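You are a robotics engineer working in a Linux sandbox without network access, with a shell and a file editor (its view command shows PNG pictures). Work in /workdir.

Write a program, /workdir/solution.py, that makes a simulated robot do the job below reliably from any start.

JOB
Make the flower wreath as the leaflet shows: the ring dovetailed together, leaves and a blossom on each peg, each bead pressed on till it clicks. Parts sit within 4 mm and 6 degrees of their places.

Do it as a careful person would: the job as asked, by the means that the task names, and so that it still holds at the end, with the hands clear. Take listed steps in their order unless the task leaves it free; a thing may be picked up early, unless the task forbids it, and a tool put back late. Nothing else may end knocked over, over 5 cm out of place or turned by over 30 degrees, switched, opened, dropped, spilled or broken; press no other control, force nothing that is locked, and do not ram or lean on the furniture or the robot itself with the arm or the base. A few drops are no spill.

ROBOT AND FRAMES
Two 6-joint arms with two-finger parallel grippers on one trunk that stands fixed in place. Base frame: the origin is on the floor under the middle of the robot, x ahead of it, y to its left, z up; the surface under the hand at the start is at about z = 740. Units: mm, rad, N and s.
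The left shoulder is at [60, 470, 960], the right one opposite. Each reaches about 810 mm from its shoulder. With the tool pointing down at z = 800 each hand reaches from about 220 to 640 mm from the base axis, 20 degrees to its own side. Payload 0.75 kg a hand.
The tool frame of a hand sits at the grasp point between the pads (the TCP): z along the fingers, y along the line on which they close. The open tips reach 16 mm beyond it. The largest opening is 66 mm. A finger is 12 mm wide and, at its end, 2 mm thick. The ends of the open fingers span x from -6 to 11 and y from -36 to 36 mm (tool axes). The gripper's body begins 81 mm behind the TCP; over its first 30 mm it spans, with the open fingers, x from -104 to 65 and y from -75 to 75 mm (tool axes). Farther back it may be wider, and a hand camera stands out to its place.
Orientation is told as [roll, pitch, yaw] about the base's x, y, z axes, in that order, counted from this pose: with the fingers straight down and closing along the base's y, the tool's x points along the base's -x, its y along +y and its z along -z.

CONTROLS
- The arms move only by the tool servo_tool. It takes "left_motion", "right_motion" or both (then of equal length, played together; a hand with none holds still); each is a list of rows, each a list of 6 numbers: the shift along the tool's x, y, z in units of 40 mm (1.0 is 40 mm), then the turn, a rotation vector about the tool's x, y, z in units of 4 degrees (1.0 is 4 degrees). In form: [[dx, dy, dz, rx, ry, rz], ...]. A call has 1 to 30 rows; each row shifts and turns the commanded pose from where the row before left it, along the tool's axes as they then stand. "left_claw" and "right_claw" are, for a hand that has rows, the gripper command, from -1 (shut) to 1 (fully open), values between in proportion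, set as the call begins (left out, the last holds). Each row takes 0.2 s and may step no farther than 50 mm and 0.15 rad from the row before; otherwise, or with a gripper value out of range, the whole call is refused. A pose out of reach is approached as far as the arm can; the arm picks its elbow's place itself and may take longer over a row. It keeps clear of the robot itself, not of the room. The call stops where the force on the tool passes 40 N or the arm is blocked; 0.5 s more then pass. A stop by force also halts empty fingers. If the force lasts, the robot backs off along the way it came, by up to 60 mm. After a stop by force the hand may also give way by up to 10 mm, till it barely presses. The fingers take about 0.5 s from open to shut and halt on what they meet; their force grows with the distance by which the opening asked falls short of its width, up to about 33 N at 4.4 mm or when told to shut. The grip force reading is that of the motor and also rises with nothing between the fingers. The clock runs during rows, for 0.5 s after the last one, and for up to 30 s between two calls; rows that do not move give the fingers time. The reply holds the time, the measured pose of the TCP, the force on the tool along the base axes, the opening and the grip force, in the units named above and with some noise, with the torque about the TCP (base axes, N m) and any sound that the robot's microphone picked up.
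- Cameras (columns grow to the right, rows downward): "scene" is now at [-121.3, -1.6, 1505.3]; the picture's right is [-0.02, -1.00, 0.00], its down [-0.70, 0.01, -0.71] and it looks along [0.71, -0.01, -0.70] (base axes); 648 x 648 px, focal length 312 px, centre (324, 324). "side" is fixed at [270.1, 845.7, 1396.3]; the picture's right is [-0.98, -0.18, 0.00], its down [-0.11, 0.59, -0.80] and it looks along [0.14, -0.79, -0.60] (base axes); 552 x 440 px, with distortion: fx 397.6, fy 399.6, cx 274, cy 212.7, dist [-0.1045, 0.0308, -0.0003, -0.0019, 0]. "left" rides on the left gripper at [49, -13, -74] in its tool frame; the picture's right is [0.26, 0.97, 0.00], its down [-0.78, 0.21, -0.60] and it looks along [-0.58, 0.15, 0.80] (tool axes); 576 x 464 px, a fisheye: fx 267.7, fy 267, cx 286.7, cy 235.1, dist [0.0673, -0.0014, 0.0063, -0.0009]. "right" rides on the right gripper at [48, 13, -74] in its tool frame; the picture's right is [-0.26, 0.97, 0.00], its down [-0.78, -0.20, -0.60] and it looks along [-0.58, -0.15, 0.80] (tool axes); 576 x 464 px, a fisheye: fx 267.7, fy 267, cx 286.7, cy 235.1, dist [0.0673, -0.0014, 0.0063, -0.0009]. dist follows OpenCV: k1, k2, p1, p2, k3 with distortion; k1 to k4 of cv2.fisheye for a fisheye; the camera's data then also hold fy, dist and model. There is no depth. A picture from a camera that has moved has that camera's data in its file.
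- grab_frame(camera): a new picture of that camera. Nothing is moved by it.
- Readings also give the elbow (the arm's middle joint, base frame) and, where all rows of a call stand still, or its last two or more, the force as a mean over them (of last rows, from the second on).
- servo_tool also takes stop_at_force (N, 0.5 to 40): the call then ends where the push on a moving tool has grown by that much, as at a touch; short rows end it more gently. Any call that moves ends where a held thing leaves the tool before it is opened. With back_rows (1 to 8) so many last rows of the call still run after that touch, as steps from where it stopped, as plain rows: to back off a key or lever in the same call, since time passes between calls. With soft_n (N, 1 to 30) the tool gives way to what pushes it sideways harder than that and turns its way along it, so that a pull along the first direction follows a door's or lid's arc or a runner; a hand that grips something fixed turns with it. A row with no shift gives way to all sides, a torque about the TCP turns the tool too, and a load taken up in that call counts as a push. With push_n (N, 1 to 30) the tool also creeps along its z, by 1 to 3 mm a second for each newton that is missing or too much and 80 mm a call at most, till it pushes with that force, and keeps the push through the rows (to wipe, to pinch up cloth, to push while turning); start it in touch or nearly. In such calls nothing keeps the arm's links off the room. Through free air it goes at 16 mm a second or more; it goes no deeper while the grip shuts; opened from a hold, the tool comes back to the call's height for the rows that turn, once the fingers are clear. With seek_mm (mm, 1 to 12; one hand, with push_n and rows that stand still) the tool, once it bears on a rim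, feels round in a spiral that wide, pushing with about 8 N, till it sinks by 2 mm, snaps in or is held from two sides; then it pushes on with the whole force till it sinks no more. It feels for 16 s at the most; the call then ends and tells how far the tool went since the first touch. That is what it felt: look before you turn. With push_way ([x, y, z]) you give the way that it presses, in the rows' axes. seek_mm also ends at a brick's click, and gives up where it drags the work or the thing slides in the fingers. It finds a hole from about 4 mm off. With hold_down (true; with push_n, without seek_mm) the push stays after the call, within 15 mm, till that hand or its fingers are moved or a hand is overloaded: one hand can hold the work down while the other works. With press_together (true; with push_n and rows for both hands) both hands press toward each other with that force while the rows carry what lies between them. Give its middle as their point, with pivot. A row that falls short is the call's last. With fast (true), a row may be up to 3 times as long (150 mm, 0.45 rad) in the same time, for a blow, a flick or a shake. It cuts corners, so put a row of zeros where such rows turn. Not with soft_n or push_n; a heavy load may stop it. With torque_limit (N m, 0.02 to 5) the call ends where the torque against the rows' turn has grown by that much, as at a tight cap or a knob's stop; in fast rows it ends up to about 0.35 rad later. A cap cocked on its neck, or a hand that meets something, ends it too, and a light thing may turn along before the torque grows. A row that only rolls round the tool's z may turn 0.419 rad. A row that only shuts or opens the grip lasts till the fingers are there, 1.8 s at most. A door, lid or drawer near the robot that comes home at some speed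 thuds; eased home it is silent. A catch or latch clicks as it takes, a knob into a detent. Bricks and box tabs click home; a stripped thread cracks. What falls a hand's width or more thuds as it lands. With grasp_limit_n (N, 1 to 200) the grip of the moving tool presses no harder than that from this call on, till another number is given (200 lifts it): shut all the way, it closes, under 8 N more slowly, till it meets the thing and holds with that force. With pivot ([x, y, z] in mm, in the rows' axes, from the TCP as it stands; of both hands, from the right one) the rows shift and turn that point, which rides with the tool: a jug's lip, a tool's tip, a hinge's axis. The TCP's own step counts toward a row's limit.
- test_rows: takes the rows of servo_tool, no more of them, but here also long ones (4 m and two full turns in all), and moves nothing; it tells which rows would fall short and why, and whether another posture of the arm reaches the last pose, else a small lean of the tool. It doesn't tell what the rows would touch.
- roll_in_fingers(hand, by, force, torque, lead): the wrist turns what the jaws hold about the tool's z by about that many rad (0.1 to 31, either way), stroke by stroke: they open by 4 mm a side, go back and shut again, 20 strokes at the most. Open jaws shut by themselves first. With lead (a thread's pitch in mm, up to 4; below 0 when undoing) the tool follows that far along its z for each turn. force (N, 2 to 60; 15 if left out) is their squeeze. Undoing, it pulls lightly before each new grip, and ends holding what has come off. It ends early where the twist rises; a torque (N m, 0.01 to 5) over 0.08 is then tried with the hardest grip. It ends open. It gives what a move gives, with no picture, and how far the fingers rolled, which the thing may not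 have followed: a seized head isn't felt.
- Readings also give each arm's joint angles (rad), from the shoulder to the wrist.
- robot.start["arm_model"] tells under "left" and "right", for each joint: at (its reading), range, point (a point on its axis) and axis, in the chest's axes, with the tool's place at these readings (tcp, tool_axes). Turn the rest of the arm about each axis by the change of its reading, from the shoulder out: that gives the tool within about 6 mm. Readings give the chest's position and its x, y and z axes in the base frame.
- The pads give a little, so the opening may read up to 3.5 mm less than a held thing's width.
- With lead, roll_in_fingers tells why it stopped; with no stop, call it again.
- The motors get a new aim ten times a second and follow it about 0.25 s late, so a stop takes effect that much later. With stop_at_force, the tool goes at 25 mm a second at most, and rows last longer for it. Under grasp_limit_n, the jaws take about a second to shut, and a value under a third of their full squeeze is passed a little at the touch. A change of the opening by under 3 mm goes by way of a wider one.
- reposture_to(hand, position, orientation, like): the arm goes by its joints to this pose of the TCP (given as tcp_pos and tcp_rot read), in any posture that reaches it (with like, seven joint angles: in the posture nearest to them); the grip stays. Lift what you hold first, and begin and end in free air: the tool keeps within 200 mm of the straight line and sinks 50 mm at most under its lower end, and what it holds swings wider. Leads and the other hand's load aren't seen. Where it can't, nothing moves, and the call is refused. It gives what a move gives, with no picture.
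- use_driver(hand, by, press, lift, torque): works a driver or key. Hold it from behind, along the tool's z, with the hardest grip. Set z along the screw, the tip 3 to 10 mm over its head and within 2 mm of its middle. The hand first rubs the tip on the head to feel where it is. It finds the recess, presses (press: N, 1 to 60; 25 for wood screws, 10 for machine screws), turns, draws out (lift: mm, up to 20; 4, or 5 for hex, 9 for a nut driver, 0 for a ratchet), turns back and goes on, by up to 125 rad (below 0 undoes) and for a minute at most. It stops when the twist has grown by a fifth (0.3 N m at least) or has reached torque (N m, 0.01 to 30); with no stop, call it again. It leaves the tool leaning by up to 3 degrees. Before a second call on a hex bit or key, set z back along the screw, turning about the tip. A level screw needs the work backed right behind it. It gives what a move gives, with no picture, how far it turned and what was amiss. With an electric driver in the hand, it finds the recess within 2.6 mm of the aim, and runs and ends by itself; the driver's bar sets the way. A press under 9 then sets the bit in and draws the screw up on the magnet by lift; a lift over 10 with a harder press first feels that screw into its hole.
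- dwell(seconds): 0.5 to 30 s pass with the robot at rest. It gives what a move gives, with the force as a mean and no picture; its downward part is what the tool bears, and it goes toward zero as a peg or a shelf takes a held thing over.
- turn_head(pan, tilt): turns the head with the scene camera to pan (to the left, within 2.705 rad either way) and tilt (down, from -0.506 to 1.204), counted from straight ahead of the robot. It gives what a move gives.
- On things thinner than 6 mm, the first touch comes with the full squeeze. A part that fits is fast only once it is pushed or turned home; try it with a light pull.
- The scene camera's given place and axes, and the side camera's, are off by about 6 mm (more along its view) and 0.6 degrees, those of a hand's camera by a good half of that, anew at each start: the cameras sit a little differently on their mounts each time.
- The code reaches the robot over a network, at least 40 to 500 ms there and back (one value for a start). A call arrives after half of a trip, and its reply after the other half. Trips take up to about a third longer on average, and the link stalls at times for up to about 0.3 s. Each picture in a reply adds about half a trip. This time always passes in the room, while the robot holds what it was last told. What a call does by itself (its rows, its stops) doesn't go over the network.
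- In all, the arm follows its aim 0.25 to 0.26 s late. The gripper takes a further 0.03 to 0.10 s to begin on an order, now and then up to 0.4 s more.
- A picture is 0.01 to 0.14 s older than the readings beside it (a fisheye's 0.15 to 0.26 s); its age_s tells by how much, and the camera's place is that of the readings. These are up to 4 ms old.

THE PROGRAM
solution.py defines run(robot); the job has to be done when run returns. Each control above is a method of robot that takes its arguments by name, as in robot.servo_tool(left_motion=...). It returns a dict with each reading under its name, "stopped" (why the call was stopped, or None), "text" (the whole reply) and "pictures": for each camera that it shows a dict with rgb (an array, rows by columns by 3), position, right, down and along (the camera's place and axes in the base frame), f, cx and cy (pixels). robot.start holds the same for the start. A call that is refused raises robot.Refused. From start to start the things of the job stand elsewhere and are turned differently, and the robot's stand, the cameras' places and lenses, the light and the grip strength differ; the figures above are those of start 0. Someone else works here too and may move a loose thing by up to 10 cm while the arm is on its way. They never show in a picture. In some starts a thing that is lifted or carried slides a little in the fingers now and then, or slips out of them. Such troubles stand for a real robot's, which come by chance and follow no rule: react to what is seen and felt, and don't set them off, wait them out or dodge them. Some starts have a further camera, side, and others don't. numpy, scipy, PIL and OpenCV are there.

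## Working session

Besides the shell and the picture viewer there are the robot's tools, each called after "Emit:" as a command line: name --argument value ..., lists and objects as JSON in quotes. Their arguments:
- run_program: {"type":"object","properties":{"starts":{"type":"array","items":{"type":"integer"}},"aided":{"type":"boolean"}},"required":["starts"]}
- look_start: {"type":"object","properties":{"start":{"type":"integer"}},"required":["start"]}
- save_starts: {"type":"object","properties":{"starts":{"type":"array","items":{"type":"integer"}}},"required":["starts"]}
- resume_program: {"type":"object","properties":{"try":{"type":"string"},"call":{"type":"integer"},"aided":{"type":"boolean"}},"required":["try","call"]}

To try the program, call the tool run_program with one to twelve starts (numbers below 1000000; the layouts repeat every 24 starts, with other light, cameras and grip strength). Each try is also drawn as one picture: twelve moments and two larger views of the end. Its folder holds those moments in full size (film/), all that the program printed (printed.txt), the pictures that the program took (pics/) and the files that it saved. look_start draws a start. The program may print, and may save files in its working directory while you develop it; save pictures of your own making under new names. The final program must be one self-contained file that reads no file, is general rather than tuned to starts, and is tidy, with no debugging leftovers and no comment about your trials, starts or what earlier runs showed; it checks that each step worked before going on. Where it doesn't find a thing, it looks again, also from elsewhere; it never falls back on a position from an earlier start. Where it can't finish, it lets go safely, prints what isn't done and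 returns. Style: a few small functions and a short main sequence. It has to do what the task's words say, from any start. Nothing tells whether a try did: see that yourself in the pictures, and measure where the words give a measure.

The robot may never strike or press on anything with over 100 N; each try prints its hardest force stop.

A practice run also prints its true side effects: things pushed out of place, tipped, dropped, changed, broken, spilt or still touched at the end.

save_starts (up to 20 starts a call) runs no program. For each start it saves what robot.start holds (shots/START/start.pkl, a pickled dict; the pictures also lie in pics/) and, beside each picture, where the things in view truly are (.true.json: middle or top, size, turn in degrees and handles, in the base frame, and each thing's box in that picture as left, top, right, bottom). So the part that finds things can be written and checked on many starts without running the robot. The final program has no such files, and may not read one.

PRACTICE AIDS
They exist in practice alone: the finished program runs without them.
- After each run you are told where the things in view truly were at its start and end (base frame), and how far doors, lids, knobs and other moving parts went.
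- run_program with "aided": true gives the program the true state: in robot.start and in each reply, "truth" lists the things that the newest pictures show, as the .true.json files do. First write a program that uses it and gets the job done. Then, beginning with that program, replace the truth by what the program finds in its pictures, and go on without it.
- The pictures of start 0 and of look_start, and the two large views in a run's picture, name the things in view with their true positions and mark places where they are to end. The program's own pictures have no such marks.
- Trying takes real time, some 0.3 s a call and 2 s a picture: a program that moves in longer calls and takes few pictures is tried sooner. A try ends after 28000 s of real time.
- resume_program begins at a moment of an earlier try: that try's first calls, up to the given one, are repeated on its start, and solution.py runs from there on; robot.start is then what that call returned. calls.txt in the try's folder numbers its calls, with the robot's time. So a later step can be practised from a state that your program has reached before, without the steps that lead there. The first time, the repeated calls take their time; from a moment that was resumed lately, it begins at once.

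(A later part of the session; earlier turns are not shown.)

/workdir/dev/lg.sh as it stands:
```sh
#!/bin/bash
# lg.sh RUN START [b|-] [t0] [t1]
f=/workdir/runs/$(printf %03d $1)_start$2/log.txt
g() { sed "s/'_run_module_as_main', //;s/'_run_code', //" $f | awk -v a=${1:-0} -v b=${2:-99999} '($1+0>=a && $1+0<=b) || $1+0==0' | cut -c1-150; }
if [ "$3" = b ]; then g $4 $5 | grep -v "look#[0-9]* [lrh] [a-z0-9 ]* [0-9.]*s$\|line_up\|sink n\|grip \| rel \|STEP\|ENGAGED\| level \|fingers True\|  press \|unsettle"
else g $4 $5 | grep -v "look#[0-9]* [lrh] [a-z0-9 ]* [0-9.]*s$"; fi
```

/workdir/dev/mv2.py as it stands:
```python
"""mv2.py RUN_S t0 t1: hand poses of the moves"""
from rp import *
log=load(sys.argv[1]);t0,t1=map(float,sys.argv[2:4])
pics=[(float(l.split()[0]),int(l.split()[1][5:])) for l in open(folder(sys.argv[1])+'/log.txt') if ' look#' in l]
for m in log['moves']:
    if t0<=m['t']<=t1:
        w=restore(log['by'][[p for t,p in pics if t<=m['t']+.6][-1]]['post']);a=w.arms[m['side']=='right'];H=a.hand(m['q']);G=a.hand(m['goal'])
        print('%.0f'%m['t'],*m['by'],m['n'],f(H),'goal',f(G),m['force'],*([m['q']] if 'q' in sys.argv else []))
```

```bash
cd /workdir && cat src/e_world.py
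```

```text
# --------------------------------------------------------------------- where things are

class Belief:
    """One Kalman filter over the small errors of all that is estimated."""

    def __init__(self):
        self.P, self.nodes = np.zeros((0, 0)), []

    def add(self, node, covariance):
        node.span = np.arange(len(covariance)) + len(self.P)
        self.P = np.pad(self.P, (0, len(covariance)))
        self.nodes.append(node)
        self.loosen(node.span, covariance)

    def loosen(self, span, covariance):
        self.P[np.ix_(span, span)] += covariance

    def fade(self, span, kept, covariance):
        """Keeps a share of these errors and draws the remainder anew."""
        self.P[span] *= kept
        self.P[:, span] *= kept
        self.loosen(span, (1 - kept ** 2) * covariance)

    def rows(self, *terms):
        """The matrix that sums up (node, slopes) terms."""
        H = np.zeros((6, len(self.P)))
        for node, slopes in terms:
            H[:, node.span] += slopes
        return H

    def replace(self, span, H):
        """From now on these errors stand for H times the errors."""
        self.P[span] = H @ self.P
        self.P[:, span] = self.P @ H.T

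    def learn(self, H, weight, pull, noise=0):
        """Takes in a measurement of H times the errors, given in information form."""
        gain = self.P @ H.T @ inv(np.eye(6) + weight @ (H @ self.P @ H.T + noise))
        self.P -= gain @ weight @ (H @ self.P)
        self.P = (self.P + self.P.T) / 2
        for node in self.nodes:
            node.correct(gain[node.span] @ pull)


class Thing:
    """Something on the table. While an arm holds it, T counts from that arm's hand."""

    def __init__(self, kind, T):
        self.kind, self.T, self.solids, self.holder = kind, T, SHAPES[kind], None
        self.detours, self.failures, self.nudges = 0, 0, 0
        self.clicked, self.inspected, self.face_down, self.misfits = False, False, False, []
        self.size = norm(self.solids[0].outline, axis=1).max()

    def correct(self, change):
        self.T = stepped(self.T, change)

    @property
    def pose(self):
        return self.holder.hand() @ self.T if self.holder else self.T

    @property
    def at(self):
        return self.pose[:3, 3]

    @property
    def upset(self):
        """Whether it is a blossom that lies face down or a bead that has tipped."""
        return self.face_down or self.kind == "bead" and tilt_of(self.pose) > 0.8

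    @property
    def doubtful(self):
        """What looks like a bead but can never be grasped may be none."""
        return self.kind == "bead" and self.failures > 3 and not self.clicked

    @property
    def stubborn(self):
        """After a few tries a part is left as it sits on its peg."""
        return self.nudges > 3


NUDGE, SHOVE = spread(1.5, 0.7, 1, 1.5), spread(10, 4, 7, 20)
FLAT = np.array([1, 1, 0.01, 0.01, 0.01, 1])
JOINT_PLAY = np.array([0.6, 1.3, 1e3, 1e3, 1e3, 0.05])


def reach_of(covariance):
    return 2.5 * np.sqrt(covariance[0, 0] + covariance[1, 1])


class World:
    """The things on the table, and the cameras that keep track of them.

    wreath holds the parts that sit in their places, by kind and number round the ring.
    """

    def __init__(self, robot):
        self.robot, self.belief = robot, Belief()
        self.head = Head(robot, self.belief)
        self.arms = [Arm(robot, self.belief, side) for side in ("left", "right")]
        self.boards, self.parts, self.fixtures = [], [], []
        self.middle, self.wreath, self.lost = np.zeros(2), {}, set()

    def of_kind(self, kind):
        return [thing for thing in self.boards + self.parts + self.fixtures if thing.kind == kind]

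    def ground(self, points, parts=()):
        """The height of table, mat, tray or one of these parts under the points."""
        heights = [TABLE + (board.solids[0].beside(apply(inv(board.T), points)) < 5) * board.solids[0].high
                   for board in self.boards]
        heights += [(solid.beside(apply(inv(part.T), points)) < 0) * (part.at[2] + solid.high)
                    for part in parts for solid in part.solids if type(solid) is Plate]
        return np.max(heights, axis=0)

    def seen_from(self, camera, thing):
        """How the errors shift the thing against the camera."""
        terms = [] if thing.holder else [(camera, -adjoint(inv(thing.T) @ camera.eye()) @ camera.slopes())]
        return self.belief.rows((thing, np.eye(6)), *terms)

    def enter(self, kind, T, camera):
        """Adds a thing that the camera shows about at T."""
        thing = Thing(kind, T)
        (self.parts if kind in SETS else self.boards).append(thing)
        self.belief.add(thing, spread(60, 10, 8, 30))
        sight = unit(apply(inv(T), camera.eye()[:3, 3]))
        blur = spread(2, 2, 90, 4)
        blur[:3, :3] += np.outer(sight, sight) * (25 if kind in SETS else 1e4)
        self.belief.learn(self.seen_from(camera, thing), inv(blur), np.zeros(6))
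        return thing

    def level(self, thing, z, doubt=0.3):
        """The thing is known to lie flat at this height."""
        weight = inv(spread(1e4, doubt, doubt / 2, 1e4))
        self.belief.learn(self.belief.rows((thing, np.eye(6))), weight, weight @ step_to(thing.T, flat(thing.T, z)))

    def shake(self, things, covariance):
        """The things may have moved as one body, about the first of them."""
        slopes = np.vstack([adjoint(inv(thing.T) @ things[0].T) for thing in things])
        self.belief.loosen(np.concatenate([thing.span for thing in things]), slopes @ covariance @ slopes.T)

    def attach(self, thing, arm):
        self.belief.replace(thing.span, self.seen_from(arm, thing))
        thing.T, thing.holder, arm.held = inv(arm.hand()) @ thing.T, arm, thing
        self.shake([thing], spread(1.5, 1, 3, 3))

    def detach(self, arm):
        thing = arm.held
        thing.T, thing.holder, arm.held = thing.pose, None, None
        thing.inspected, thing.misfits = False, []
        self.inherit(thing, arm)

    def inherit(self, thing, camera):
        """The thing's pose was known against the camera alone, so it takes on the camera's errors."""
        slopes = adjoint(inv(thing.T) @ camera.eye()) @ camera.slopes()
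        self.belief.replace(thing.span, self.belief.rows((thing, np.eye(6)), (camera, slopes)))

    def anchor(self, arm):
        """The first look of a hand's camera: at its own fingers, the felt's colour and the boards."""
        view, hand = arm.view(), arm.hand()
        if not arm.find_fingers(view):
            return False
        view.T = arm.eye()
        arm.hide_hand(view)
        view.cast = self.felt_colour(view)
        turns = radians(grid([-14] * 3, [14] * 3, 2).reshape(-1, 3))
        errors = hand @ np.array([pose(turn=-turn) for turn in turns]) @ inv(hand)
        scores = sum(view.contrast(board.solids[0], errors @ board.T) for board in self.boards)
        arm.learn_hand(np.r_[0, 0, 0, turns[scores.argmax()]], spread(14, 14, 1.5, 1.5))
        if sum(self.measure(board, arm, view, NUDGE / 100) for board in 2 * self.boards) < 3:
            self.belief.loosen(arm.span, arm.DOUBT)
            return False
        self.belief.loosen(arm.span, 0.01 * arm.DOUBT)
        view.cast = arm.cast = self.felt_colour(view)
        self.study(arm, view)
        return True

    def look(self, arm, *wanted):
        """Takes a picture with the hand and gives the things that it shows. The wanted are sought harder."""
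        view = arm.view()
        arm.hide_hand(view)
        return self.study(arm, view, wanted)

    def expect(self, arm, thing):
        seen = self.look(arm, thing)
        if thing not in seen:
            self.miss(thing)
        return seen

    def miss(self, thing):
        self.lost.add(thing)
        raise Trouble(f"the {thing.kind} does not show where it was")

    def ring(self):
        return {k: thing for (kind, k), thing in self.wreath.items() if LAYERS[kind] == 0}

    def joints(self):
        """The pairs of dovetailed segments."""
        ring = self.ring()
        return [(ring[k], ring[(k + 1) % 6]) for k in ring if (k + 1) % 6 in ring]

    def stack(self, k):
        """Segment number k and the parts that sit on it, from below."""
        return [thing for (_, j), thing in self.wreath.items() if j == k]

    def loose(self):
        return [thing for thing in self.parts if thing not in self.wreath.values()]

    def lacking(self):
        """The kinds of which too few are known."""
        return {kind for kind in SETS if sum(not thing.doubtful for thing in self.of_kind(kind)) < SETS[kind]}

    def jolt(self):
        """A touch may have shifted the wreath, each of its parts, and what the hands hold."""
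        if self.wreath:
            self.shake(list(self.wreath.values()), spread(0.8, 0, 0, 0.4))
        self.flex(0.3)
        for thing in self.wreath.values():
            if LAYERS[thing.kind]:
                self.shake([thing], spread(0.07, 0.02, 0.02, 0.3 if thing.kind == "leaf" else 1))
        for arm in self.arms:
            if arm.held:
                self.shake([arm.held], spread(0.2, 0.3, 1.5, 0.3))

    def flex(self, doubt, still=None):
        """Each segment but the still one may have moved by that many mm, as far as its joints let it."""
        for k, segment in self.ring().items():
            if segment is not still:
                self.shake(self.stack(k), spread(doubt, 0.02, 0.02, doubt))
        for pair in self.joints():
            self.link(self.arms[0], *pair)

    def at_seam(self, arm, segment, following):
        """How the errors shift each of two segments against the camera, where they meet."""
        seam = segment.pose @ raised(round_ring(pi / 6), BOARD.high)
        return [adjoint(inv(seam) @ part.pose) @ self.seen_from(arm, part) for part in (segment, following)]

    def link(self, arm, segment, following):
        """Two dovetailed segments lie within the joint's play of each other."""
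        off = step_to(segment.pose @ round_ring(pi / 6 + 0.7 / RING), following.pose @ round_ring(-pi / 6))
        before, after = self.at_seam(arm, segment, following)
        weight = np.diag(3 / JOINT_PLAY ** 2)
        self.belief.learn(after - before, weight, weight @ (off.clip(-JOINT_PLAY, JOINT_PLAY) - off))

    def drag(self, arm, near, far):
        """The held segment hangs in the near end of the open ring and takes it along. The far end stays."""
        pair = (near, arm.held) if apply(inv(near.T), arm.held.at)[1] > 0 else (arm.held, near)
        self.flex(0.5 + norm((apply(pair[0].pose, joint(1)) - apply(pair[1].pose, joint(-1)))[:, :2]), far)
        self.link(arm, *pair)

    def unsettle(self, thing, covariance):
        """The thing has moved. If it is a part of the wreath, then the rest of that most likely has too."""
        if thing in self.wreath.values():
            self.flex(np.sqrt(len(self.ring()) * covariance[0, 0]))
            covariance = (NUDGE * FLAT / 10 + covariance * (0, 0, 0.3, 0.3, 0.3, 1)) * (LAYERS[thing.kind] > 0)
        self.shake([thing], covariance)

    def join(self, thing, k):
        """The thing sits in place number k now. On a peg, it shows where that is."""
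        self.wreath[thing.kind, k] = thing
        if thing.kind in SYMMETRY:
            peg, weight = inv(thing.T) @ self.ring()[k].T, np.diag([4.0, 4, 0, 0, 0, 0])
            H = self.belief.rows((thing, np.eye(6)), (self.ring()[k], -adjoint(peg)))
            self.belief.learn(H, weight, weight[:, :3] @ peg[:3, 3])

    def study(self, arm, view, wanted=()):
        """Measures the things in a picture, the nearest first, and seeks lacking ones. Gives those found."""
        view.T = arm.eye()
        self.hide_leaflet(view)
        eye, seen = view.T[:3, 3], set()
        things = sorted(self.parts + self.boards, key=lambda thing: (thing in self.boards, norm(thing.at - eye)))
        things = [thing for thing in things if thing in wanted or unit(eye - thing.at)[2] > 0.4]
        beads = {thing for thing in wanted if thing.kind == "bead" and not thing.holder}
        for thing in things + things:
            if thing not in seen | beads and self.measure(thing, arm, view):
                seen.add(thing)
        built = [thing for thing in things if thing in self.wreath.values() and thing.kind != "bead"]
        for thing in (*wanted, *built[:3]):
            if thing not in seen | beads and (thing in wanted or seen.isdisjoint(built)):
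                seen |= {thing} if self.measure(thing, arm, view, SHOVE) else set()
        for pair in self.joints() if seen & set(built) else ():
            self.measure_seam(*pair, arm, view)
        seen |= {bead for bead in beads if self.measure_bead(bead, arm, view)}
        self.lost = (self.lost | {thing for thing in self.loose() if self.is_gone(thing, arm, view)}) - seen
        return seen | (set() if arm.held else self.discover(arm, view))

    def is_gone(self, thing, arm, view):
        """Whether the picture plainly shows something else where the thing should lie."""
        solid, eye, H = thing.solids[0], view.T[:3, 3], self.seen_from(arm, thing)
        if thing.holder or unit(eye - thing.at)[2] < 0.5 or reach_of(H @ self.belief.P @ H.T) > thing.size / 4:
            return False
        points = apply(thing.T, at_height(solid.rim * 0.6, solid.high * (solid is not BEAD)))
        pixels = view.pixels(points)
        clear = view.shows(pixels) & in_sight(points, eye, self.covers(thing))
        return (clear & (view.likeness(sample(view.rgb, pixels), solid.hue) < 0.25)).mean() > 0.6

    def hide_leaflet(self, view):
        for leaflet in self.of_kind("leaflet"):
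            cv2.fillPoly(view.blind, [np.int32(view.pixels(at_height(leaflet.solids[0].rim * 0.86, 0), leaflet.T))], 1)

    def covers(self, thing):
        """The solids that may hide the thing, with their poses."""
        at = thing.at
        return [(solid, other.pose) for other in self.parts
                if other is not thing and norm(other.at - at) < thing.size + other.size + (90 if other.holder else 30)
                for solid in other.solids]

    def guesses(self, thing, view, reach):
        """Poses from which to seek a thing that may be this far from its estimate."""
        T, twins = thing.pose, [other.at for other in self.of_kind(thing.kind) if other is not thing]
        found, joined = [], sum(thing in pair for pair in self.joints())
        if reach > 7 and view.shown_share(thing.solids[0], T) > 0.5:
            places = search(view, thing.kind, T[:2, 3] - reach, T[:2, 3] + reach, T[2, 3], 2)
            found = [place for score, place in places if score > 0.2 and all(norm(at - place[:3, 3]) > 12 for at in twins)]
        if reach > 7 and thing.holder:
            found += [thing.holder.hand() @ pose((0, 0, slide), (0, swing, 0)) @ thing.T
                      for slide in (0, 4) for swing in np.arange(-0.6, 0.7, 0.12)]
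        if joined or thing.kind == "bead":
            middle = (-RING * bool(joined), 0, 0)
            found = [pose(apply(place, middle) - apply(T, middle)) @ T for place in found]
        if joined == 1:
            found += [T @ round_ring(angle) for angle in (-0.1, -0.05, 0.05, 0.1)]
        return [None] + found

    def fit(self, thing, view, doubt, slack):
        """The thing's best match in the picture. A part of the wreath counts as moved only on clear evidence."""
        T, covers, in_ring = thing.pose, self.covers(thing), thing in self.ring().values()
        free = FLAT if in_ring else 1
        guesses = self.guesses(thing, view, reach_of(doubt + slack))
        fit = best_fit(view, thing.solids, T, doubt + (NUDGE + slack) * free, covers, guesses, slack.any() and not in_ring)
        if thing in self.wreath.values():
            still = Fit(view, thing.solids, T, doubt + NUDGE * free / 20, covers)
            return fit if fit.merit > max(40, 1.1 * still.merit + 10) else still
        return fit

    def measure(self, thing, arm, view, slack=0 * NUDGE):
        """Fits the thing to the picture and learns from that. slack is how far it may have moved."""
        view.T, T = arm.eye(), thing.pose
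        shown = view.shown_share(thing.solids[0], T)
        if shown < 0.15:
            return False
        H = self.seen_from(arm, thing)
        doubt = H @ self.belief.P @ H.T
        reach = reach_of(doubt + slack)
        twin = min((norm(other.at - T[:3, 3]) for other in self.of_kind(thing.kind) if other is not thing), default=1e3)
        if reach > 7 and not slack.any() and (shown < 0.5 or twin < 1.3 * reach):
            return False
        fit = self.fit(thing, view, doubt, slack)
        lenient = thing.kind in ("mat", "tray", "bead") or slack.any() and norm(fit.step[:3]) < 3
        if fit.hits < 18 or fit.share < (0.47 if lenient else 0.68 if reach > 7 else 0.6):
            return False
        noise = spread(1.5, 3, 0.7, 0.4) if thing in self.boards else spread(0.15, 0.25, 0.4, 0.15)
        sight = apply(inv(T), view.T[:3, 3])
        if thing.kind == "bead":
            noise = spread(0.3, 0.3, 60, 60) + np.pad(np.outer(sight, sight) / 25, (0, 3))
        elif thing in self.parts:
            noise *= max(1, norm(sight) / 130) ** 4
        if fit.step @ fit.weight @ solve(np.eye(6) + (doubt + noise) @ fit.weight, fit.step) > 30:
            if thing in self.wreath.values() and fit.merit < 40:
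                return False
            self.unsettle(thing, NUDGE + slack)
        self.belief.learn(H, fit.weight, fit.pull, noise)
        if thing.kind in BLOSSOM_ORDER and norm(sight) < 220 and (back := shows_back(view, fit.T, thing.kind)) is not None:
            thing.face_down = back
        return True

    def measure_seam(self, segment, following, arm, view):
        """The ring's outline is alike all round, so its seams have to tell how it is turned."""
        view.T = arm.eye()
        slide = find_seam(view, segment.T, [(solid, segment.T) for solid in segment.solids] + self.covers(segment))
        if slide is not None:
            H = sum(self.at_seam(arm, segment, following)) / 2
            if slide ** 2 > 9 * (H[1] @ self.belief.P @ H[1] + 0.3):
                turn = step_to(np.eye(4), round_ring(0.01 / RING)) * 100 * slide
                self.shake(list(self.wreath.values()), np.outer(turn, turn))
            weight = np.diag([0, 5.0, 0, 0, 0, 0])
            self.belief.learn(H, weight, weight[1] * slide)

    def measure_bead(self, bead, arm, view):
        """Finds a loose bead afresh, and which way up it lies. What it rests on gives its height."""
        view.T, at = arm.eye(), bead.at
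        eye, twins = view.T[:3, 3], [other.at for other in self.of_kind("bead") if other is not bead]
        places = [T[:3, 3] for score, T in search(view, "bead", at[:2] - 30, at[:2] + 30, at[2], 3) if score > 0.4
                  and all(norm(twin - T[:3, 3]) > min(10, norm(at - T[:3, 3])) for twin in twins)]
        if not places:
            return False
        at = min(places, key=lambda place: norm(place - at))
        if unit(eye - at)[2] > 0.8 and norm(eye - at) < 175 and view.shown_share(BEAD, pose(at)) == 1:
            bead.misfits.append(bead_misfits(view, at) + 0.11 * (tilt_of(BEAD_LIES) > 0))
        lie = BEAD_LIES[np.mean(bead.misfits, 0).argmin() if bead.misfits else 0]
        fit = Fit(view, [BEAD], pose(at) @ lie, spread(4, 4, 1, 1), self.covers(bead), pose(at) @ lie)
        if fit.hits < 16:
            return False
        at, flats = fit.T[:3, 3], [part for part in self.parts if not part.holder]
        for _ in range(2):
            height = self.ground(at[None], flats)[0] + bead_height(tilt_of(lie))
            at = eye + (at - eye) * (height - eye[2]) / (at - eye)[2]
        bead.T = pose(at) @ lie
        self.belief.fade(bead.span, 0, spread(0.5, 0.5, 1, 1))
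        self.inherit(bead, arm)
        return True

    def sightings(self, view, low, high):
        """Gives, the clearest first, the kind and the pose of what may be a lacking part in the picture."""
        layers = {LAYERS[kind] for kind in self.lacking()}
        found = [(score, kind, T) for kind in SETS if LAYERS[kind] in layers
                 for score, T in search(view, kind, low, high, RESTING[kind], SETS[kind] + 2)]
        for score, kind, T in sorted(found, key=lambda one: -one[0]):
            if score > (0.36, 0.45, 0.45, 0.55)[LAYERS[kind]] and kind in self.lacking() and self.is_new(kind, T, view):
                yield kind, T

    def is_new(self, kind, T, view):
        """Whether no known part of that shape lies on the line of sight to T."""
        eye, gap = view.T[:3, 3], 0.65 * np.ptp(SHAPES[kind][0].outline, axis=0).min()
        return all(norm(np.cross(other.at - eye, unit(T[:3, 3] - eye))) > gap
                   for other in self.parts if LAYERS[other.kind] == LAYERS[kind])

    def discover(self, arm, view):
        """Enters the lacking parts whose outlines the picture shows beyond doubt. Gives them."""
        view.T, new = arm.eye(), set()
        eye = view.T[:3, 3]
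        for kind, T in self.sightings(view, *np.clip([eye[:2] - 250, eye[:2] + 250], *PARTS_AREA)):
            if unit(eye - T[:3, 3])[2] > 0.6 and view.shown_share(SHAPES[kind][0], T) > 0.7:
                prior = spread(3, 3, 1, 1) if kind == "bead" else spread(8, 10, 8, 8)
                fit = best_fit(view, SHAPES[kind], T, prior, self.covers(Thing(kind, T)), [None, T], thorough=True)
                if fit.share > (0.45 if kind == "bead" else 0.72) and fit.hits > 20 and self.is_new(kind, fit.T, view):
                    thing = self.enter(kind, fit.T, arm)
                    (self.measure_bead if kind == "bead" else self.measure)(thing, arm, view)
                    new.add(thing)
        return new

    def survey(self, pan, tilt):
        """Finds the mat, the trays and the leaflet with the head camera. Tells whether it did."""
        self.robot.turn_head(pan=pan, tilt=tilt)
        view = self.head.view()
        table = view.pixels(at_height(grid((300, -700), (680, 700), 8)[:, np.r_[:12, -12:0]], TABLE))
        view.cast = np.median(chroma(sample(view.rgb, table)), (0, 1)) - HUES["table"]
        score, mat = search(view, "mat", *BOARDS_AREA, TABLE, 1)[0]
        if score < 0.3:
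            return False
        self.level(self.enter("mat", mat, self.head), TABLE)
        for side in (1, -1):
            beside = mat[:2, 3] + (0, 330 * side)
            tray = search(view, "tray", beside - 80, beside + 80, TABLE, 1)[0][1]
            self.level(self.enter("tray", tray, self.head), TABLE)
        view.cast = self.head.cast = self.felt_colour(view)
        back = mat[:2, 3] + (240, 0)
        foot = search(view, "foot", back - (40, 150), back + (60, 150), TABLE, 1)[0][1]
        self.fixtures.append(Thing("leaflet", foot @ pose((-20, 0, 0), (0, -pi / 3, 0)) @ pose((150, 0, 0))))
        return True

    def mark_stands(self):
        """Adds to the trays the stands, on which the felt parts lie level, and the row of stands for the beads."""
        shelved = [thing for thing in self.parts if thing.kind in SYMMETRY and abs(thing.at[2] - RESTING[thing.kind]) < 4]
        for thing in shelved:
            self.level(thing, RESTING[thing.kind])
        for tray in self.of_kind("tray"):
            places = [apply(inv(tray.T), thing.at)[:2] for thing in shelved]
            places += [(x, 124) for x in range(-120, 121, 60) if tray.at[1] > self.boards[0].at[1]]
            tray.solids = SHAPES["tray"] + [Plate(disc(7, at), 10, 24) for at in places if abs(at[1]) < 150]

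    def felt_colour(self, view):
        points = at_height(grid((-100, -90), (100, 90), 6), 10).reshape(-1, 3)
        pixels = np.vstack([view.pixels(points, tray.T) for tray in self.of_kind("tray")])
        colours = chroma(sample(view.rgb, pixels[view.shows(pixels)]))
        return np.median(colours[norm(colours - np.median(colours, 0), axis=1) < 0.12], 0)
```

```bash
cd /workdir && cat src/b_parts.py && cat dev/debug.py && cat dev/t_grip.py && cat dev/sub.py
```

```text
# ------------------------------------------------------------------ shapes of the parts

class Plate:
    """A flat outline (counter-clockwise) between two heights. With no hue it only hides others."""

    def __init__(self, outline, low, high, hue=None):
        self.outline, self.low, self.high, self.hue = np.array(outline, float), low, high, hue
        sides = np.roll(self.outline, -1, 0) - self.outline
        corner, share = along_loop(self.outline, int(min(norm(sides, axis=1).sum() / 1.7, 400)))
        self.rim = self.outline[corner] + sides[corner] * share
        self.ways = at_height(unit(sides[corner]), 0)
        self.cell = max(0.25, np.ptp(self.outline) / 600)
        self.origin = self.outline.min(0) - 12
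        filled = np.zeros(((np.ptp(self.outline, axis=0) + 24) / self.cell).astype(int)[::-1], np.uint8)
        cv2.fillPoly(filled, [np.int32((self.outline - self.origin) / self.cell * 16)], 1, shift=4)
        self.field = self.cell * (cv2.distanceTransform(1 - filled, cv2.DIST_L2, 5)
                                  - cv2.distanceTransform(filled, cv2.DIST_L2, 5))

    def beside(self, points):
        """How far the points lie outside the outline (12 mm at most)."""
        return np.minimum(sample(self.field, (points[..., :2] - self.origin) / self.cell, 12), 12)

    def widened(self, margin):
        """The rim's points, each moved outward by the margin."""
        return self.rim + margin * self.ways[:, [1, 0]] * (1, -1)

    def crossings(self, points, eye):
        """For the sight lines to the points: how far they miss the solid before the points, and at all."""
        way = unit(eye - points)
        run = (np.linspace(self.low, self.high, 5)[:, None] - points[:, 2]) / (way[:, 2] + 1e-9)
        miss = self.beside(points + run[..., None] * way)
        return np.where(run > 1.2, miss, 12).min(0), miss.min(0)

    def edges(self, pixels, eye):
        """Edge points, their normals in the picture, which are creases, and the side's width in pixels."""
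        count = len(self.rim)
        points = np.vstack([at_height(self.rim, self.high), at_height(self.rim, self.low)])
        ways = np.tile(self.ways, (2, 1))
        places = pixels(points)
        normals = unit(pixels(points + 0.1 * ways) - places)[:, ::-1] * (-1, 1)
        facing = (eye - points)[:, 0] * ways[:, 1] > (eye - points)[:, 1] * ways[:, 0]
        side = facing * np.tile(abs(((places[:count] - places[count:]) * normals[:count]).sum(1)), 2)
        upper = np.arange(2 * count) < count
        keep = upper | (side > 3.5)
        return points[keep], normals[keep], (upper & (side > 1.5))[keep], side[keep]


class Lump(Plate):
    """The convex hull of some points."""

    def __init__(self, points, hue):
        self.points = np.array(points, float)
        hull = cv2.convexHull(np.float32(self.points[:, :2]))[:, 0]
        super().__init__(hull, self.points[:, 2].min(), self.points[:, 2].max(), hue)

    def edges(self, pixels, eye, count=48):
        places = pixels(self.points)
        hull = cv2.convexHull(np.float32(places), returnPoints=False)[:, 0]
        corner, share = along_loop(places[hull], count)
        a, b = hull[corner], hull[(corner + 1) % len(hull)]
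        normals = unit(places[b] - places[a])[:, ::-1] * (1, -1)
        return self.points[a] * (1 - share) + self.points[b] * share, normals, np.zeros(count, bool), np.zeros(count)


def lathe(profile):
    return np.vstack([at_height(polar(r, np.arange(32) * pi / 16), z) for r, z in profile])


def oblong(x, y):
    return np.array([(x, y), (-x, y), (-x, -y), (x, -y)]) / 2


def disc(radius, at=(0, 0)):
    return polar(radius, np.arange(16) * pi / 8) + at


def segment_outline():
    """A sixth of the ring about its peg, x outward: the socket lies at +y, the tab at -y."""
    def end(sign, corners):
        return apply(about("z", sign * pi / 6), at_height(np.array(corners) + (RING, 0), 0))[:, :2]
    socket = end(1, [(6.6, -0.3), (10.1, -12.6), (-10.1, -12.6), (-6.6, -0.3)])
    tab = end(-1, [(-5.9, 0.3), (-9.5, -12), (9.5, -12), (5.9, 0.3)])
    outer, inner = (polar(r, np.linspace(-1, 1, 91) * (pi / 6 - 0.3 / r)) for r in (RING + 21, RING - 21))
    return np.vstack([outer, socket, inner[::-1], tab]) - (RING, 0)


def leaf_outline():
    quarter = np.array([(47, 0), (42.9, 3.6), (38, 6.7), (33.1, 8.4), (29.1, 8.8), (31.8, 12.2), (33.8, 16.6),
                        (35.2, 21.2), (30, 22.1), (24.8, 22.3), (19.5, 20.7), (14.7, 16.8), (10.3, 10.2)])
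    half = np.vstack([quarter, (quarter * (-1, 1))[:0:-1]])
    return np.vstack([half, -half]) * 1.005


def petal_outline(tip, long, wide, turn):
    """Five ellipses with these half axes, reaching out to the radius tip."""
    angle = radians(np.linspace(-36, 36, 15)[:-1])
    middle = tip - long
    a, b = (np.cos(angle) / long) ** 2 + (np.sin(angle) / wide) ** 2, middle * np.cos(angle) / long ** 2
    radius = (b + np.sqrt(b * b - a * ((middle / long) ** 2 - 1))) / a
    return np.vstack([polar(radius, angle + turn + k * 2 * pi / 5) for k in range(5)])


RING = 95
TABLE, MAT, PEG_TOP = 740, 743, 30
BLOSSOM_ORDER = ("blue", "purple", "pink", "purple", "blue")
BOARD = Plate(segment_outline(), 0, 8.7, "wood")
RIBBON = Plate([(15, 28), (10, 34), (-9, 34), (-13, 27), (-13, -27), (-9, -34), (10, -34), (15, -28)], 9, 26)
BEAD = Lump(lathe([(7.3, -7), (7.75, -4.4), (8, -1.9), (8, 0.8), (7.6, 3.1), (6.8, 4.7), (5.6, 5.8), (3.8, 6.5),
                   (0.5, 6.9)]), "yellow")
SHAPES = {
    "mat": [Plate(oblong(340, 270), 2.5, 3, "mat")],
    "tray": [Plate(oblong(334, 294), 9.9, 10, "felt"), Plate(oblong(340, 300), 0, 9.5)],
    "foot": [Plate(oblong(40, 420), 0, 0, "felt")],
    "leaflet": [Plate(oblong(300, 430), 0, 2)],
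    "bow": [BOARD, RIBBON, Plate(oblong(16, 20) + (30, 0), 3, 6)],
    "segment": [BOARD, Plate(disc(2.9), 14, PEG_TOP), Plate(oblong(8, 8), 9, 14)],
    "leaf": [Plate(leaf_outline(), 0, 4, "green")],
    "bead": [BEAD],
    **{hue: [Plate(petal_outline(28, 13.6, 10.9, 0), 0, 3, hue),
             Plate(petal_outline(19.15, 9.1, 7.3, pi / 5), 3, 6, hue)] for hue in set(BLOSSOM_ORDER)},
}
SETS = {"bow": 1, "segment": 5, "leaf": 5, "blue": 2, "purple": 2, "pink": 1, "bead": 5}
RESTING = {**dict.fromkeys(SETS, TABLE + 20), "mat": TABLE, "tray": TABLE, "bow": MAT, "segment": TABLE + 5,
           "bead": TABLE + 10}
SEATS = {**dict.fromkeys(BLOSSOM_ORDER, pose((0, 0, 14))), "bow": pose(), "segment": pose(),
         "leaf": pose((0, 0, 10), pi / 2 * UP), "bead": pose((0, 0, 27))}
PLACES = {**dict.fromkeys(SETS, (1, 2, 3, 4, 5)), "bow": (0,), "blue": (1, 5), "purple": (2, 4), "pink": (3,)}
PARTS_AREA, BOARDS_AREA = np.array([((250, -720), (800, 800)), ((380, -520), (580, 560))])
LAYERS = {**dict.fromkeys(BLOSSOM_ORDER, 2), "bow": 0, "segment": 0, "leaf": 1, "bead": 3}
BEAD_LIES = np.array([pose(), about("y", pi)] + [about("z", k * pi / 15) @ about("y", tilt)
                                                 for k in range(30) for tilt in radians([82, 115, 148])])
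SYMMETRY = {"leaf": 2, "blue": 5, "purple": 5, "pink": 5}

# One finger, from the middle of its tip's inner edge: x toward the camera, y outward, z ahead.
TIP = np.array([(4.95, 0, 0), (-4.95, 0, 0), (4.95, 1.63, 0), (-10.35, 1.5, -15.55), (8.03, 8.67, -15.55),
                (-8.35, 4.67, -15.55)])
FINGER = np.array([(5, 0, 0), (-5, 0, 0), (5, 1.7, 0), (-5, 1.7, 0), (16, 5, -55), (16, 27, -55), (-29, 7, -72),
                   (-29, 30, -72), (16, 7, -75), (16, 30, -75)])
KNUCKLE = np.array([(x, y, z) for x, z in ((17, -55), (23, -61), (25, -68), (21, -75), (-20, -100))
                    for y in (6, 28)])


def round_ring(angle):
    """From a segment's frame to the frame that much farther round the ring."""
    return pose((-RING, 0, 0), angle * UP) @ pose((RING, 0, 0))


def spins(kind):
    """The turns about its axis that leave a part as it was."""
    count = 12 if kind == "bead" else SYMMETRY.get(kind, 1)
    return np.array([about("z", 2 * pi * k / count) for k in range(count)])


def joint(way):
    """Two points in the dovetail toward the next (1) or the former (-1) segment."""
    return apply(round_ring(way * pi / 6), [(-8, -6, 0), (8, -6, 0)])


def bead_height(tilt):
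    """How high a bead's middle lies when its axis leans that far."""
    return -apply(about("y", tilt), BEAD.points)[:, 2].min()
import pickle as _pk, time as _time, traceback as _tb, zlib as _zl
np.set_printoptions(precision=1,suppress=True,linewidth=200)
_G=dict(clock=0,pic=0,calls=0,truth=None,snaps=[],moves=[],fits=[],world=None)
_out=open('log.txt','w');_print=print
def print(*a): str(a[0]).startswith('Mishap') or _print(*a,file=_out,flush=True)
def _say(*a): print('%4.0f'%_G['clock'],*a)
def _f(T): return '(%.1f %.1f %.1f y%.1f t%.1f)'%(*T[:3,3],np.degrees(yaw_of(T)),np.degrees(tilt_of(T)))
def _s(s): return '[%.1f %.1f %.1f|%.1f %.1f %.1f]'%(*s[:3],*np.degrees(s[3:]))
def _name(t):
    w=_G['world'];return t.kind[:2]+str((w.of_kind(t.kind)+[t]).index(t))
class _Robot:
    def __init__(s,r): s.r=r;s.start=r.start;s.Refused=r.Refused
    def __getattr__(s,n):
        def call(**k):
            o=getattr(s.r,n)(**k);_G['calls']+=1;_G['clock']=o.get('clock',_G['clock']);_G['truth']=o.get('truth');_G['reply']=o
            if n=='grab_frame': _G['pic']+=1;_G['meta']={a:b for a,b in o['pictures'][k['camera']].items() if a!='rgb'}
            if _G['clock']>_CAP: raise RuntimeError('time cap')
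            if o.get('stopped'): _say('STOPPED',o['stopped'])
            for l in o['text'].split('\n'):
                if (n!='grab_frame' or 'heard' in l) and not l.startswith(('left_','right_','clock','chest','head pan','left joints allow','right joints allow','stops so far')): _say('TEXT',l[:150])
            return o
        return call
def _state(w,P=True):
    return dict(P=_zl.compress(np.triu(w.belief.P).tobytes(),1) if P else None,n=len(w.belief.P),things=[(t.kind,t.T.copy(),t.holder.side if t.holder else None,getattr(t,'span',None),g,{k:(v.copy() if k=='misfits' else v) for k,v in vars(t).items() if k not in('T','solids','holder','span','views')}) for g in('boards','parts','fixtures') for t in getattr(w,g)],
        cams=[{k:(v.copy() if hasattr(v,'copy') else v) for k,v in vars(a).items() if k not in('robot','belief','held')} for a in [w.head]+w.arms],middle=getattr(w,'middle',None),extra=dict(wreath={k:_name(t) for k,t in w.wreath.items()}))
def _wrap(owner,name,after=None,before=None):
    g=globals()
    if not owner and name not in g: return
    f=getattr(owner,name) if owner else g[name]
    def h(*a,**k):
        if before: before(*a,**k)
        r=f(*a,**k)
        if after: after(r,*a,**k)
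        return r
    if owner: setattr(owner,name,h)
    else: g[name]=h
def _pre_study(w,cam,view,wanted=()): _G['pre']=_state(w);_G['t']=_time.process_time()
def _post_study(seen,w,cam,view,wanted=()):
    _G['snaps'].append(dict(pic=_G['pic'],meta=_G['meta'],cam=getattr(cam,'side','head'),pre=_G['pre'],post=_state(w,False),wanted=[_name(t) for t in wanted],seen=[_name(t) for t in seen],truth=_G['truth'],call=_G['calls']))
    _say(' look#%d'%_G['pic'],getattr(cam,'side','head')[0],' '.join(sorted(_name(t) for t in seen)),*['MISS '+_name(t) for t in wanted if t not in seen],'%.1fs'%(_time.process_time()-_G['t']))
_wrap(World,'study',_post_study,_pre_study)
_wrap(World,'__init__',lambda r,w,*a:_G.update(world=w))
_wrap(World,'survey',lambda r,w,*a:_say('survey',r and _f(w.boards[0].T)))
_wrap(World,'discover',lambda r,w,*a:r and _G.get('planned') and _say('NEW',*[_name(t)+_f(t.T) for t in r]))
_wrap(None,'gather',lambda r,w,*a:_say('gathered, lacking',w.lacking()),lambda w,*a:_say('GATHER',w.lacking()))
_wrap(None,'strike_off',None,lambda w,t:_say('STRIKE',_name(t),_f(t.T)))
_wrap(World,'unsettle',None,lambda w,t,c:t in w.parts and (c[0,0]>50 or t in w.wreath.values()) and _say('  unsettle',_name(t),'%.0f'%c[0,0]**.5))
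_wrap(Arm,'find_fingers',lambda r,a,v:_say('fingers',r,_s(step_to(a.given_mount,(a.mounts or [a.mount])[-1]))))
def _pre_follow(a,path,*x,**k): _G['mv']=dict(side=a.side,q0=a.q.copy(),c0=a.command.copy(),trim=a.trim.copy(),goal=path[-1].copy(),n=len(path),free=k.get('free',True),by=[f.name for f in _tb.extract_stack() if f.name not in('h','glide','_pre_follow')][-2:],t=_G['clock'])
def _post_follow(r,a,*x,**k):
    if _G.get('press') is not None: _say('  press',a.hand()[:3,3]-_G['press'][:3,3],np.degrees(step_to(_G['press'],a.hand())[3:]),'F',_G['reply'].get(a.side+'_ft_force'),'w',a.opening)
    _G['moves'].append(dict(_G['mv'],q=a.q.copy(),c=a.command.copy(),force=_G['reply'].get(a.side+'_ft_force'),moment=_G['reply'].get(a.side+'_moment')))
_wrap(Arm,'follow',_post_follow,_pre_follow)
_wrap(Arm,'grip',lambda r,a,o:_say(' grip %.1f -> %.1f'%(o,a.opening)))
_wrap(None,'plan_ring',lambda r,w:_G.update(planned=1) or _say('ring',_f(r[0]),r[1],'errors',[np.degrees(a.errors[:6]) for a in w.arms]))
_wrap(None,'grasp',None,lambda w,m:_say('PICK call',_G['calls'],_name(m.thing),m.arm.side,'cost %.1f w%.0f'%(m.cost,m.width),_f(m.thing.T),'lean %.0f'%np.degrees(np.arcsin((m.thing.T@m.grasp)[2,0])),'at',m.grasp[:3,3],'to',_f(m.goal)))
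def _pre_line(*a,**k): _G['c']=_G['calls']
_wrap(None,'line_up',lambda r,a,h,t,p=((0,0,0),),*x,**k:_say(' line_up','n',_G['calls']-_G['c'],'off %.2f %.1f'%offset(a.hand(),h,p),r[:2,3]),_pre_line)
_wrap(None,'sink',lambda r,a,h,*x,**k:_say(' sink n',_G['calls']-_G['c'],'off %.2f %.1f'%offset(a.hand(),h)),_pre_line)
_wrap(None,'advance',None,lambda w,kind,k,b:_G.get('step')!=(kind,k) and (_G.update(step=(kind,k)) or _say('STEP',kind,k)))
_MAXT=8
def _trouble(s,t):
    Exception.__init__(s,t);_say('TROUBLE',t[:110],[f.name for f in _tb.extract_stack() if f.name not in('h','run','attempt','<module>','_trouble','main','_run_module_as_main','_run_code')][-5:]);_G['troubles']=_G.get('troubles',0)+1;_G['eng']=_G['press']=None
    if _G['troubles']>_MAXT: raise RuntimeError('too many troubles')
Trouble.__init__=_trouble
_wrap(None,'engage',lambda *a,**k:(_G.update(eng=None),_say(' ENGAGED')),lambda w,a,fs:_G.update(eng=(a,fs)))
def _post_look(r,w,arm,*x):
    if _G.get('eng') and arm.held:
        a,fs=_G['eng'];_say('   rel',*[_s(np.r_[(apply(D,f.points)-f.points).mean(0),step_to(np.eye(4),D)[3:]]) for f in fs for D in [inv(f.seat(0))@a.held.pose]],'j3 %.2f'%a.q[2])
_wrap(World,'look',_post_look)
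def _post_go(r,w,arm,goal):
    t=_G['go'];ring=w.ring();c=[(norm(s[:3]),k,s) for k,g in ring.items() if g is not t for sp in spins(t.kind) for S in ([round_ring(pi/3),round_ring(-pi/3)] if t.kind=='segment' else [SEATS[t.kind]]) for s in [step_to(g.T@S@sp,t.T)] if abs(s[5])<pi/len(spins(t.kind))+.01 and norm(s[:3])<20]
    _say('PUT',_name(t),_f(t.T),*['%d%s'%(k,_s(s)) for _,k,s in c])
_wrap(None,'let_go',_post_go,lambda w,a,g:_G.update(go=a.held,eng=None))
def _post_bead(r,w,b,c,v): _G.get('planned') and _say(' bead',_name(b),r,_f(b.T),*['%.2f'%(m[0]-m[1:].min()) for m in b.misfits])
_wrap(World,'measure_bead',_post_bead)
def _pre_level(w,t,z,*a):
    if _G.get('planned'): _say(' level',_name(t),'%.1f t%.1f'%(t.at[2]-z,np.degrees(tilt_of(t.T))))
_wrap(World,'level',None,_pre_level)
_wrap(None,'press_home',lambda r,w,a:_G.update(press=None) or _say('PRESSED',a.held.clicked,_f(a.held.pose)),lambda w,a:_G.update(press=a.hand()) or _say('PRESS call',_G['calls'],_f(a.held.pose)))
_wrap(None,'straighten',None,lambda w,t,k:_say('STRAIGHTEN',_name(t)))
_wrap(None,'report',lambda r,w:_say('FINAL',*['%s%d %.1f %.1f %.0f;'%(kind[:2],k,m[0],m[1],np.degrees(m[2])) for (kind,k),t in w.wreath.items() if len(w.ring())>1 for m in [misfit(t,seat_of(w.ring(),kind,k))] if kind!='bead' and (m[0]>1.8 or abs(m[1])>1.8 or m[2]>.04)]))
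_wrap(None,'find_again',None,lambda w,t:_say('SEEK',_name(t),_f(t.T)))
_wrap(None,'tip_over',lambda r,w,a,g:_say('TIPPED',_name(_G['go']),_f(_G['go'].T),_G['go'].face_down),lambda w,a,g:_G.update(go=a.held))
_CAP=2100
_run=run
def run(robot):
    try: _run(_Robot(robot))
    except Exception: print(_tb.format_exc()[-900 if 'time cap' not in _tb.format_exc() and 'many troub' not in _tb.format_exc() else -20:])
    _say('END calls',_G['calls'],'pics',_G['pic'],'cpu %.0f'%_time.process_time())
    _pk.dump(dict(snaps=_G['snaps'],moves=_G['moves'],npic=_G['pic']),open('log.pkl','wb'))
from rp import *
rows=[]
for d in sorted(sum([glob.glob('/workdir/runs/%03d_start*'%int(r)) for r in sys.argv[1:]],[])):
    run=d.split('/')[-1].replace('start','');log=load(run);cur=None
    for l in open(d+'/log.txt'):
        a=l.split()
        if len(a)<3: continue
        if a[1]=='PICK': cur=a[4] if a[4][:2] in('bl','pu','pi') else None
        elif a[1].startswith('look#'): pic=int(a[1][5:])
        elif a[1]=='sink': ts=float(a[0])
        elif cur and (a[1:3]==['grip','0.0'] or a[1]=='STOPPED' and '40 N' in l):
            w=restore(log['by'][pic]['post']);t=thing(w,cur)
            m=[m for m in log['moves'] if m['t']<ts+.3 and 'sink' in m['by']][-1];arm=w.arms[m['side']=='right']
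            H=inv(t.T)@arm.hand(m['q']);sp=max(spins(t.kind),key=lambda s:abs(s[:3,0]@H[:3,1]));H=inv(sp)@H
            sg=-np.sign(H[1,0])
            rows.append((run,pic,float(a[4]) if a[1]=='grip' else -1,np.degrees(np.arcsin(H[2,0])),H[1,3]*sg,H[0,3]-2.5,H[2,3],np.degrees(H[1,1]*np.sign(H[0,1])*sg),t.at[2]-w.ground(t.at[None])[0]));cur=None
print('n',len(rows),'      grip lean  back close z  yaw  over')
for r in sorted(rows,key=lambda r:r[3]):
    if r[2]<48 or abs(r[3])>28: print(r[0],r[1],np.round(r[2:],1))
def sub(f,a,b):
    import glob
    f=glob.glob('/workdir/src/'+f+'*.py')[0] if len(f)==1 else '/workdir/'+f
    s=open(f).read();assert s.count(a)==1,(f,s.count(a),a);open(f,'w').write(s.replace(a,b))
def redef(f,name,new):
    """replaces a def (top level or method) by new text"""
    import glob,ast
    f=glob.glob('/workdir/src/'+f+'*.py')[0];L=open(f).read().split('\n')
    n=[x for x in ast.walk(ast.parse('\n'.join(L))) if isinstance(x,(ast.FunctionDef,ast.ClassDef)) and x.name==name];assert len(n)==1,(name,len(n))
    a,b=n[0].lineno-1,n[0].end_lineno
    if not new.strip():
        while b<len(L) and not L[b].strip(): b+=1
    L[a:b]=new.strip('\n').split('\n') if new.strip() else [];open(f,'w').write('\n'.join(L).rstrip('\n')+'\n')
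```

```bash
cd /workdir && cp -r src tmp/src24 && dev/lg.sh 24 7 - 1170 1235; echo ------; dev/lg.sh 24 16 - 860 935; python3 dev/mv2.py 24_7 1190 1203; python3 dev/mv2.py 24_16 888 900
```

```text
   0 fingers False [-0.4 -3.1 1.3|0.2 0.2 -0.4]
   0 fingers False [1.5 -5.2 -2.8|0.0 0.0 -0.0]
1170  sink n 1 off 0.92 0.8
1172  grip 60.0 -> 59.4
1175  level bl1 0.7 t0.2
1175 PUT bl1 (569.3 -202.4 743.1 y-41.6 t0.0)
1175 PICK call 612 bl1 right cost 0.4 w50 (569.3 -202.4 743.1 y-41.6 t0.0) lean 11 at [-2.1  6.4  1.3] to (445.3 -176.1 757.0 y-162.1 t0.0)
1193  line_up n 2 off 1.20 0.4 [0. 0.]
1197  sink n 3 off 0.60 -1.3
1199  grip 0.0 -> 0.2
1201  grip 59.0 -> 58.6
1201 TROUBLE the grasp of the blue failed ['build', 'advance', 'handle', 'grasp']
1206 PICK call 628 bl1 right cost -0.5 w50 (570.1 -201.6 743.1 y-41.5 t0.0) lean 11 at [-2.1  6.4  1.3] to (446.6 -176.8 757.0 y-161.5 t0.0)
1208   unsettle bl1 10
1208 TROUBLE the blue lies otherwise than planned ['build', 'advance', 'handle', 'grasp', 'confirm']
1213 PICK call 633 bl1 right cost -1.6 w50 (558.4 -225.5 743.1 y-0.7 t5.9) lean 5 at [-1.6  5.   1.4] to (446.6 -176.8 757.0 y-161.5 t0.0)
1230  line_up n 2 off 0.25 1.8 [0. 0.]
1232  sink n 2 off 1.29 -1.7
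1234  grip 0.0 -> 39.2
------
   0 fingers False [0.5 -1.8 3.9|-0.1 0.2 0.1]
   0 fingers False [1.2 1.4 0.5|-0.1 0.1 -0.0]
 862  sink n 3 off 0.95 2.4
 864  grip 60.0 -> 60.0
 866  level bl0 0.7 t0.5
 866 PUT bl0 (459.2 -2.7 743.2 y0.1 t0.0)
 866 PICK call 553 bl0 left cost 2.3 w50 (459.2 -2.7 743.2 y0.1 t0.0) lean 21 at [-1.4  4.3  2. ] to (478.1 102.7 757.0 y89.1 t0.0)
 891  line_up n 1 off 0.97 1.6 [0. 0.]
 895  sink n 3 off 0.61 -1.1
 896  grip 0.0 -> 0.0
 898  grip 59.0 -> 57.7
 898 TROUBLE the grasp of the blue failed ['build', 'advance', 'handle', 'grasp']
 902 PICK call 572 bl0 left cost 2.0 w50 (459.2 -2.1 743.3 y0.2 t0.0) lean 21 at [-1.4  4.3  2. ] to (478.1 103.4 757.0 y89.1 t0.0)
 904   unsettle bl0 10
 904 TROUBLE the blue lies otherwise than planned ['build', 'advance', 'handle', 'grasp', 'confirm']
 908 PICK call 577 bl0 left cost 1.1 w50 (447.7 -18.7 743.5 y48.0 t0.3) lean 30 at [3.2 2.4 2.5] to (478.0 103.8 757.0 y161.1 t0.0)
 916  line_up n 1 off 0.80 2.0 [0. 0.]
 920  sink n 3 off 0.94 -0.8
 921  grip 0.0 -> 36.9
 933 STOPPED stopped in row 15 (left hand): the held thing left the tool; the commanded pose is now the measured one
 933 TEXT stopped in row 15 (left hand): the held thing left the tool; the commanded pose is now the measured one
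 933 TROUBLE the left arm stopped: stopped in row 15 (left hand): the held thing left the tool; the commanded pose is now t ['thread', 'hover', 'trave
: too many troubles

1190 grasp line_up 1 (574.3 -195.0 755.0 y66.6 t168.7) goal (572.8 -195.4 753.1 y66.5 t169.0) [-2.3, -0.2, 1.8]
1192 grasp line_up 1 (571.6 -195.1 750.9 y66.4 t169.2) goal (572.8 -195.4 752.3 y66.5 t169.0) [-9.2, -3.6, 1.5]
1193 grasp sink 1 (572.7 -195.6 745.8 y66.4 t169.0) goal (572.8 -195.4 744.5 y66.5 t169.0) [1.6, 0.9, 1.7]
1194 grasp sink 1 (574.0 -195.5 744.2 y66.9 t168.8) goal (572.8 -195.4 743.0 y66.5 t169.0) [-2.5, -0.7, 1.8]
1196 grasp sink 1 (573.4 -195.5 743.2 y66.7 t168.9) goal (572.8 -195.4 741.5 y66.5 t169.0) [-5.3, -1.8, 2.7]
1201 recover travel 5 (571.4 -196.0 796.8 y66.2 t169.3) goal (573.0 -195.1 803.1 y66.3 t168.9) [-3.5, -1.7, -1.7]
889 handle grasp 1 (456.9 1.9 756.7 y-71.9 t159.4) goal (457.8 2.3 757.4 y-71.8 t159.0) [1.2, -0.8, 2.4]
890 grasp line_up 1 (456.8 2.3 753.0 y-71.9 t159.4) goal (457.8 2.3 753.5 y-71.8 t159.0) [1.4, -1.2, 2.5]
891 grasp sink 1 (457.9 2.8 744.7 y-72.0 t158.9) goal (457.8 2.3 745.4 y-71.8 t159.0) [0.2, -1.5, 1.9]
892 grasp sink 1 (457.1 2.0 744.4 y-71.8 t159.1) goal (457.8 2.3 743.9 y-71.8 t159.0) [-4.3, 5.3, 1.8]
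894 grasp sink 1 (457.5 1.7 744.2 y-71.9 t158.9) goal (457.8 2.3 742.4 y-71.9 t159.0) [-0.6, -0.3, 9.1]
898 recover travel 4 (465.6 6.0 795.6 y-71.4 t158.6) goal (466.7 6.4 804.1 y-71.3 t158.3) [2.3, -2.8, -2.0]
```

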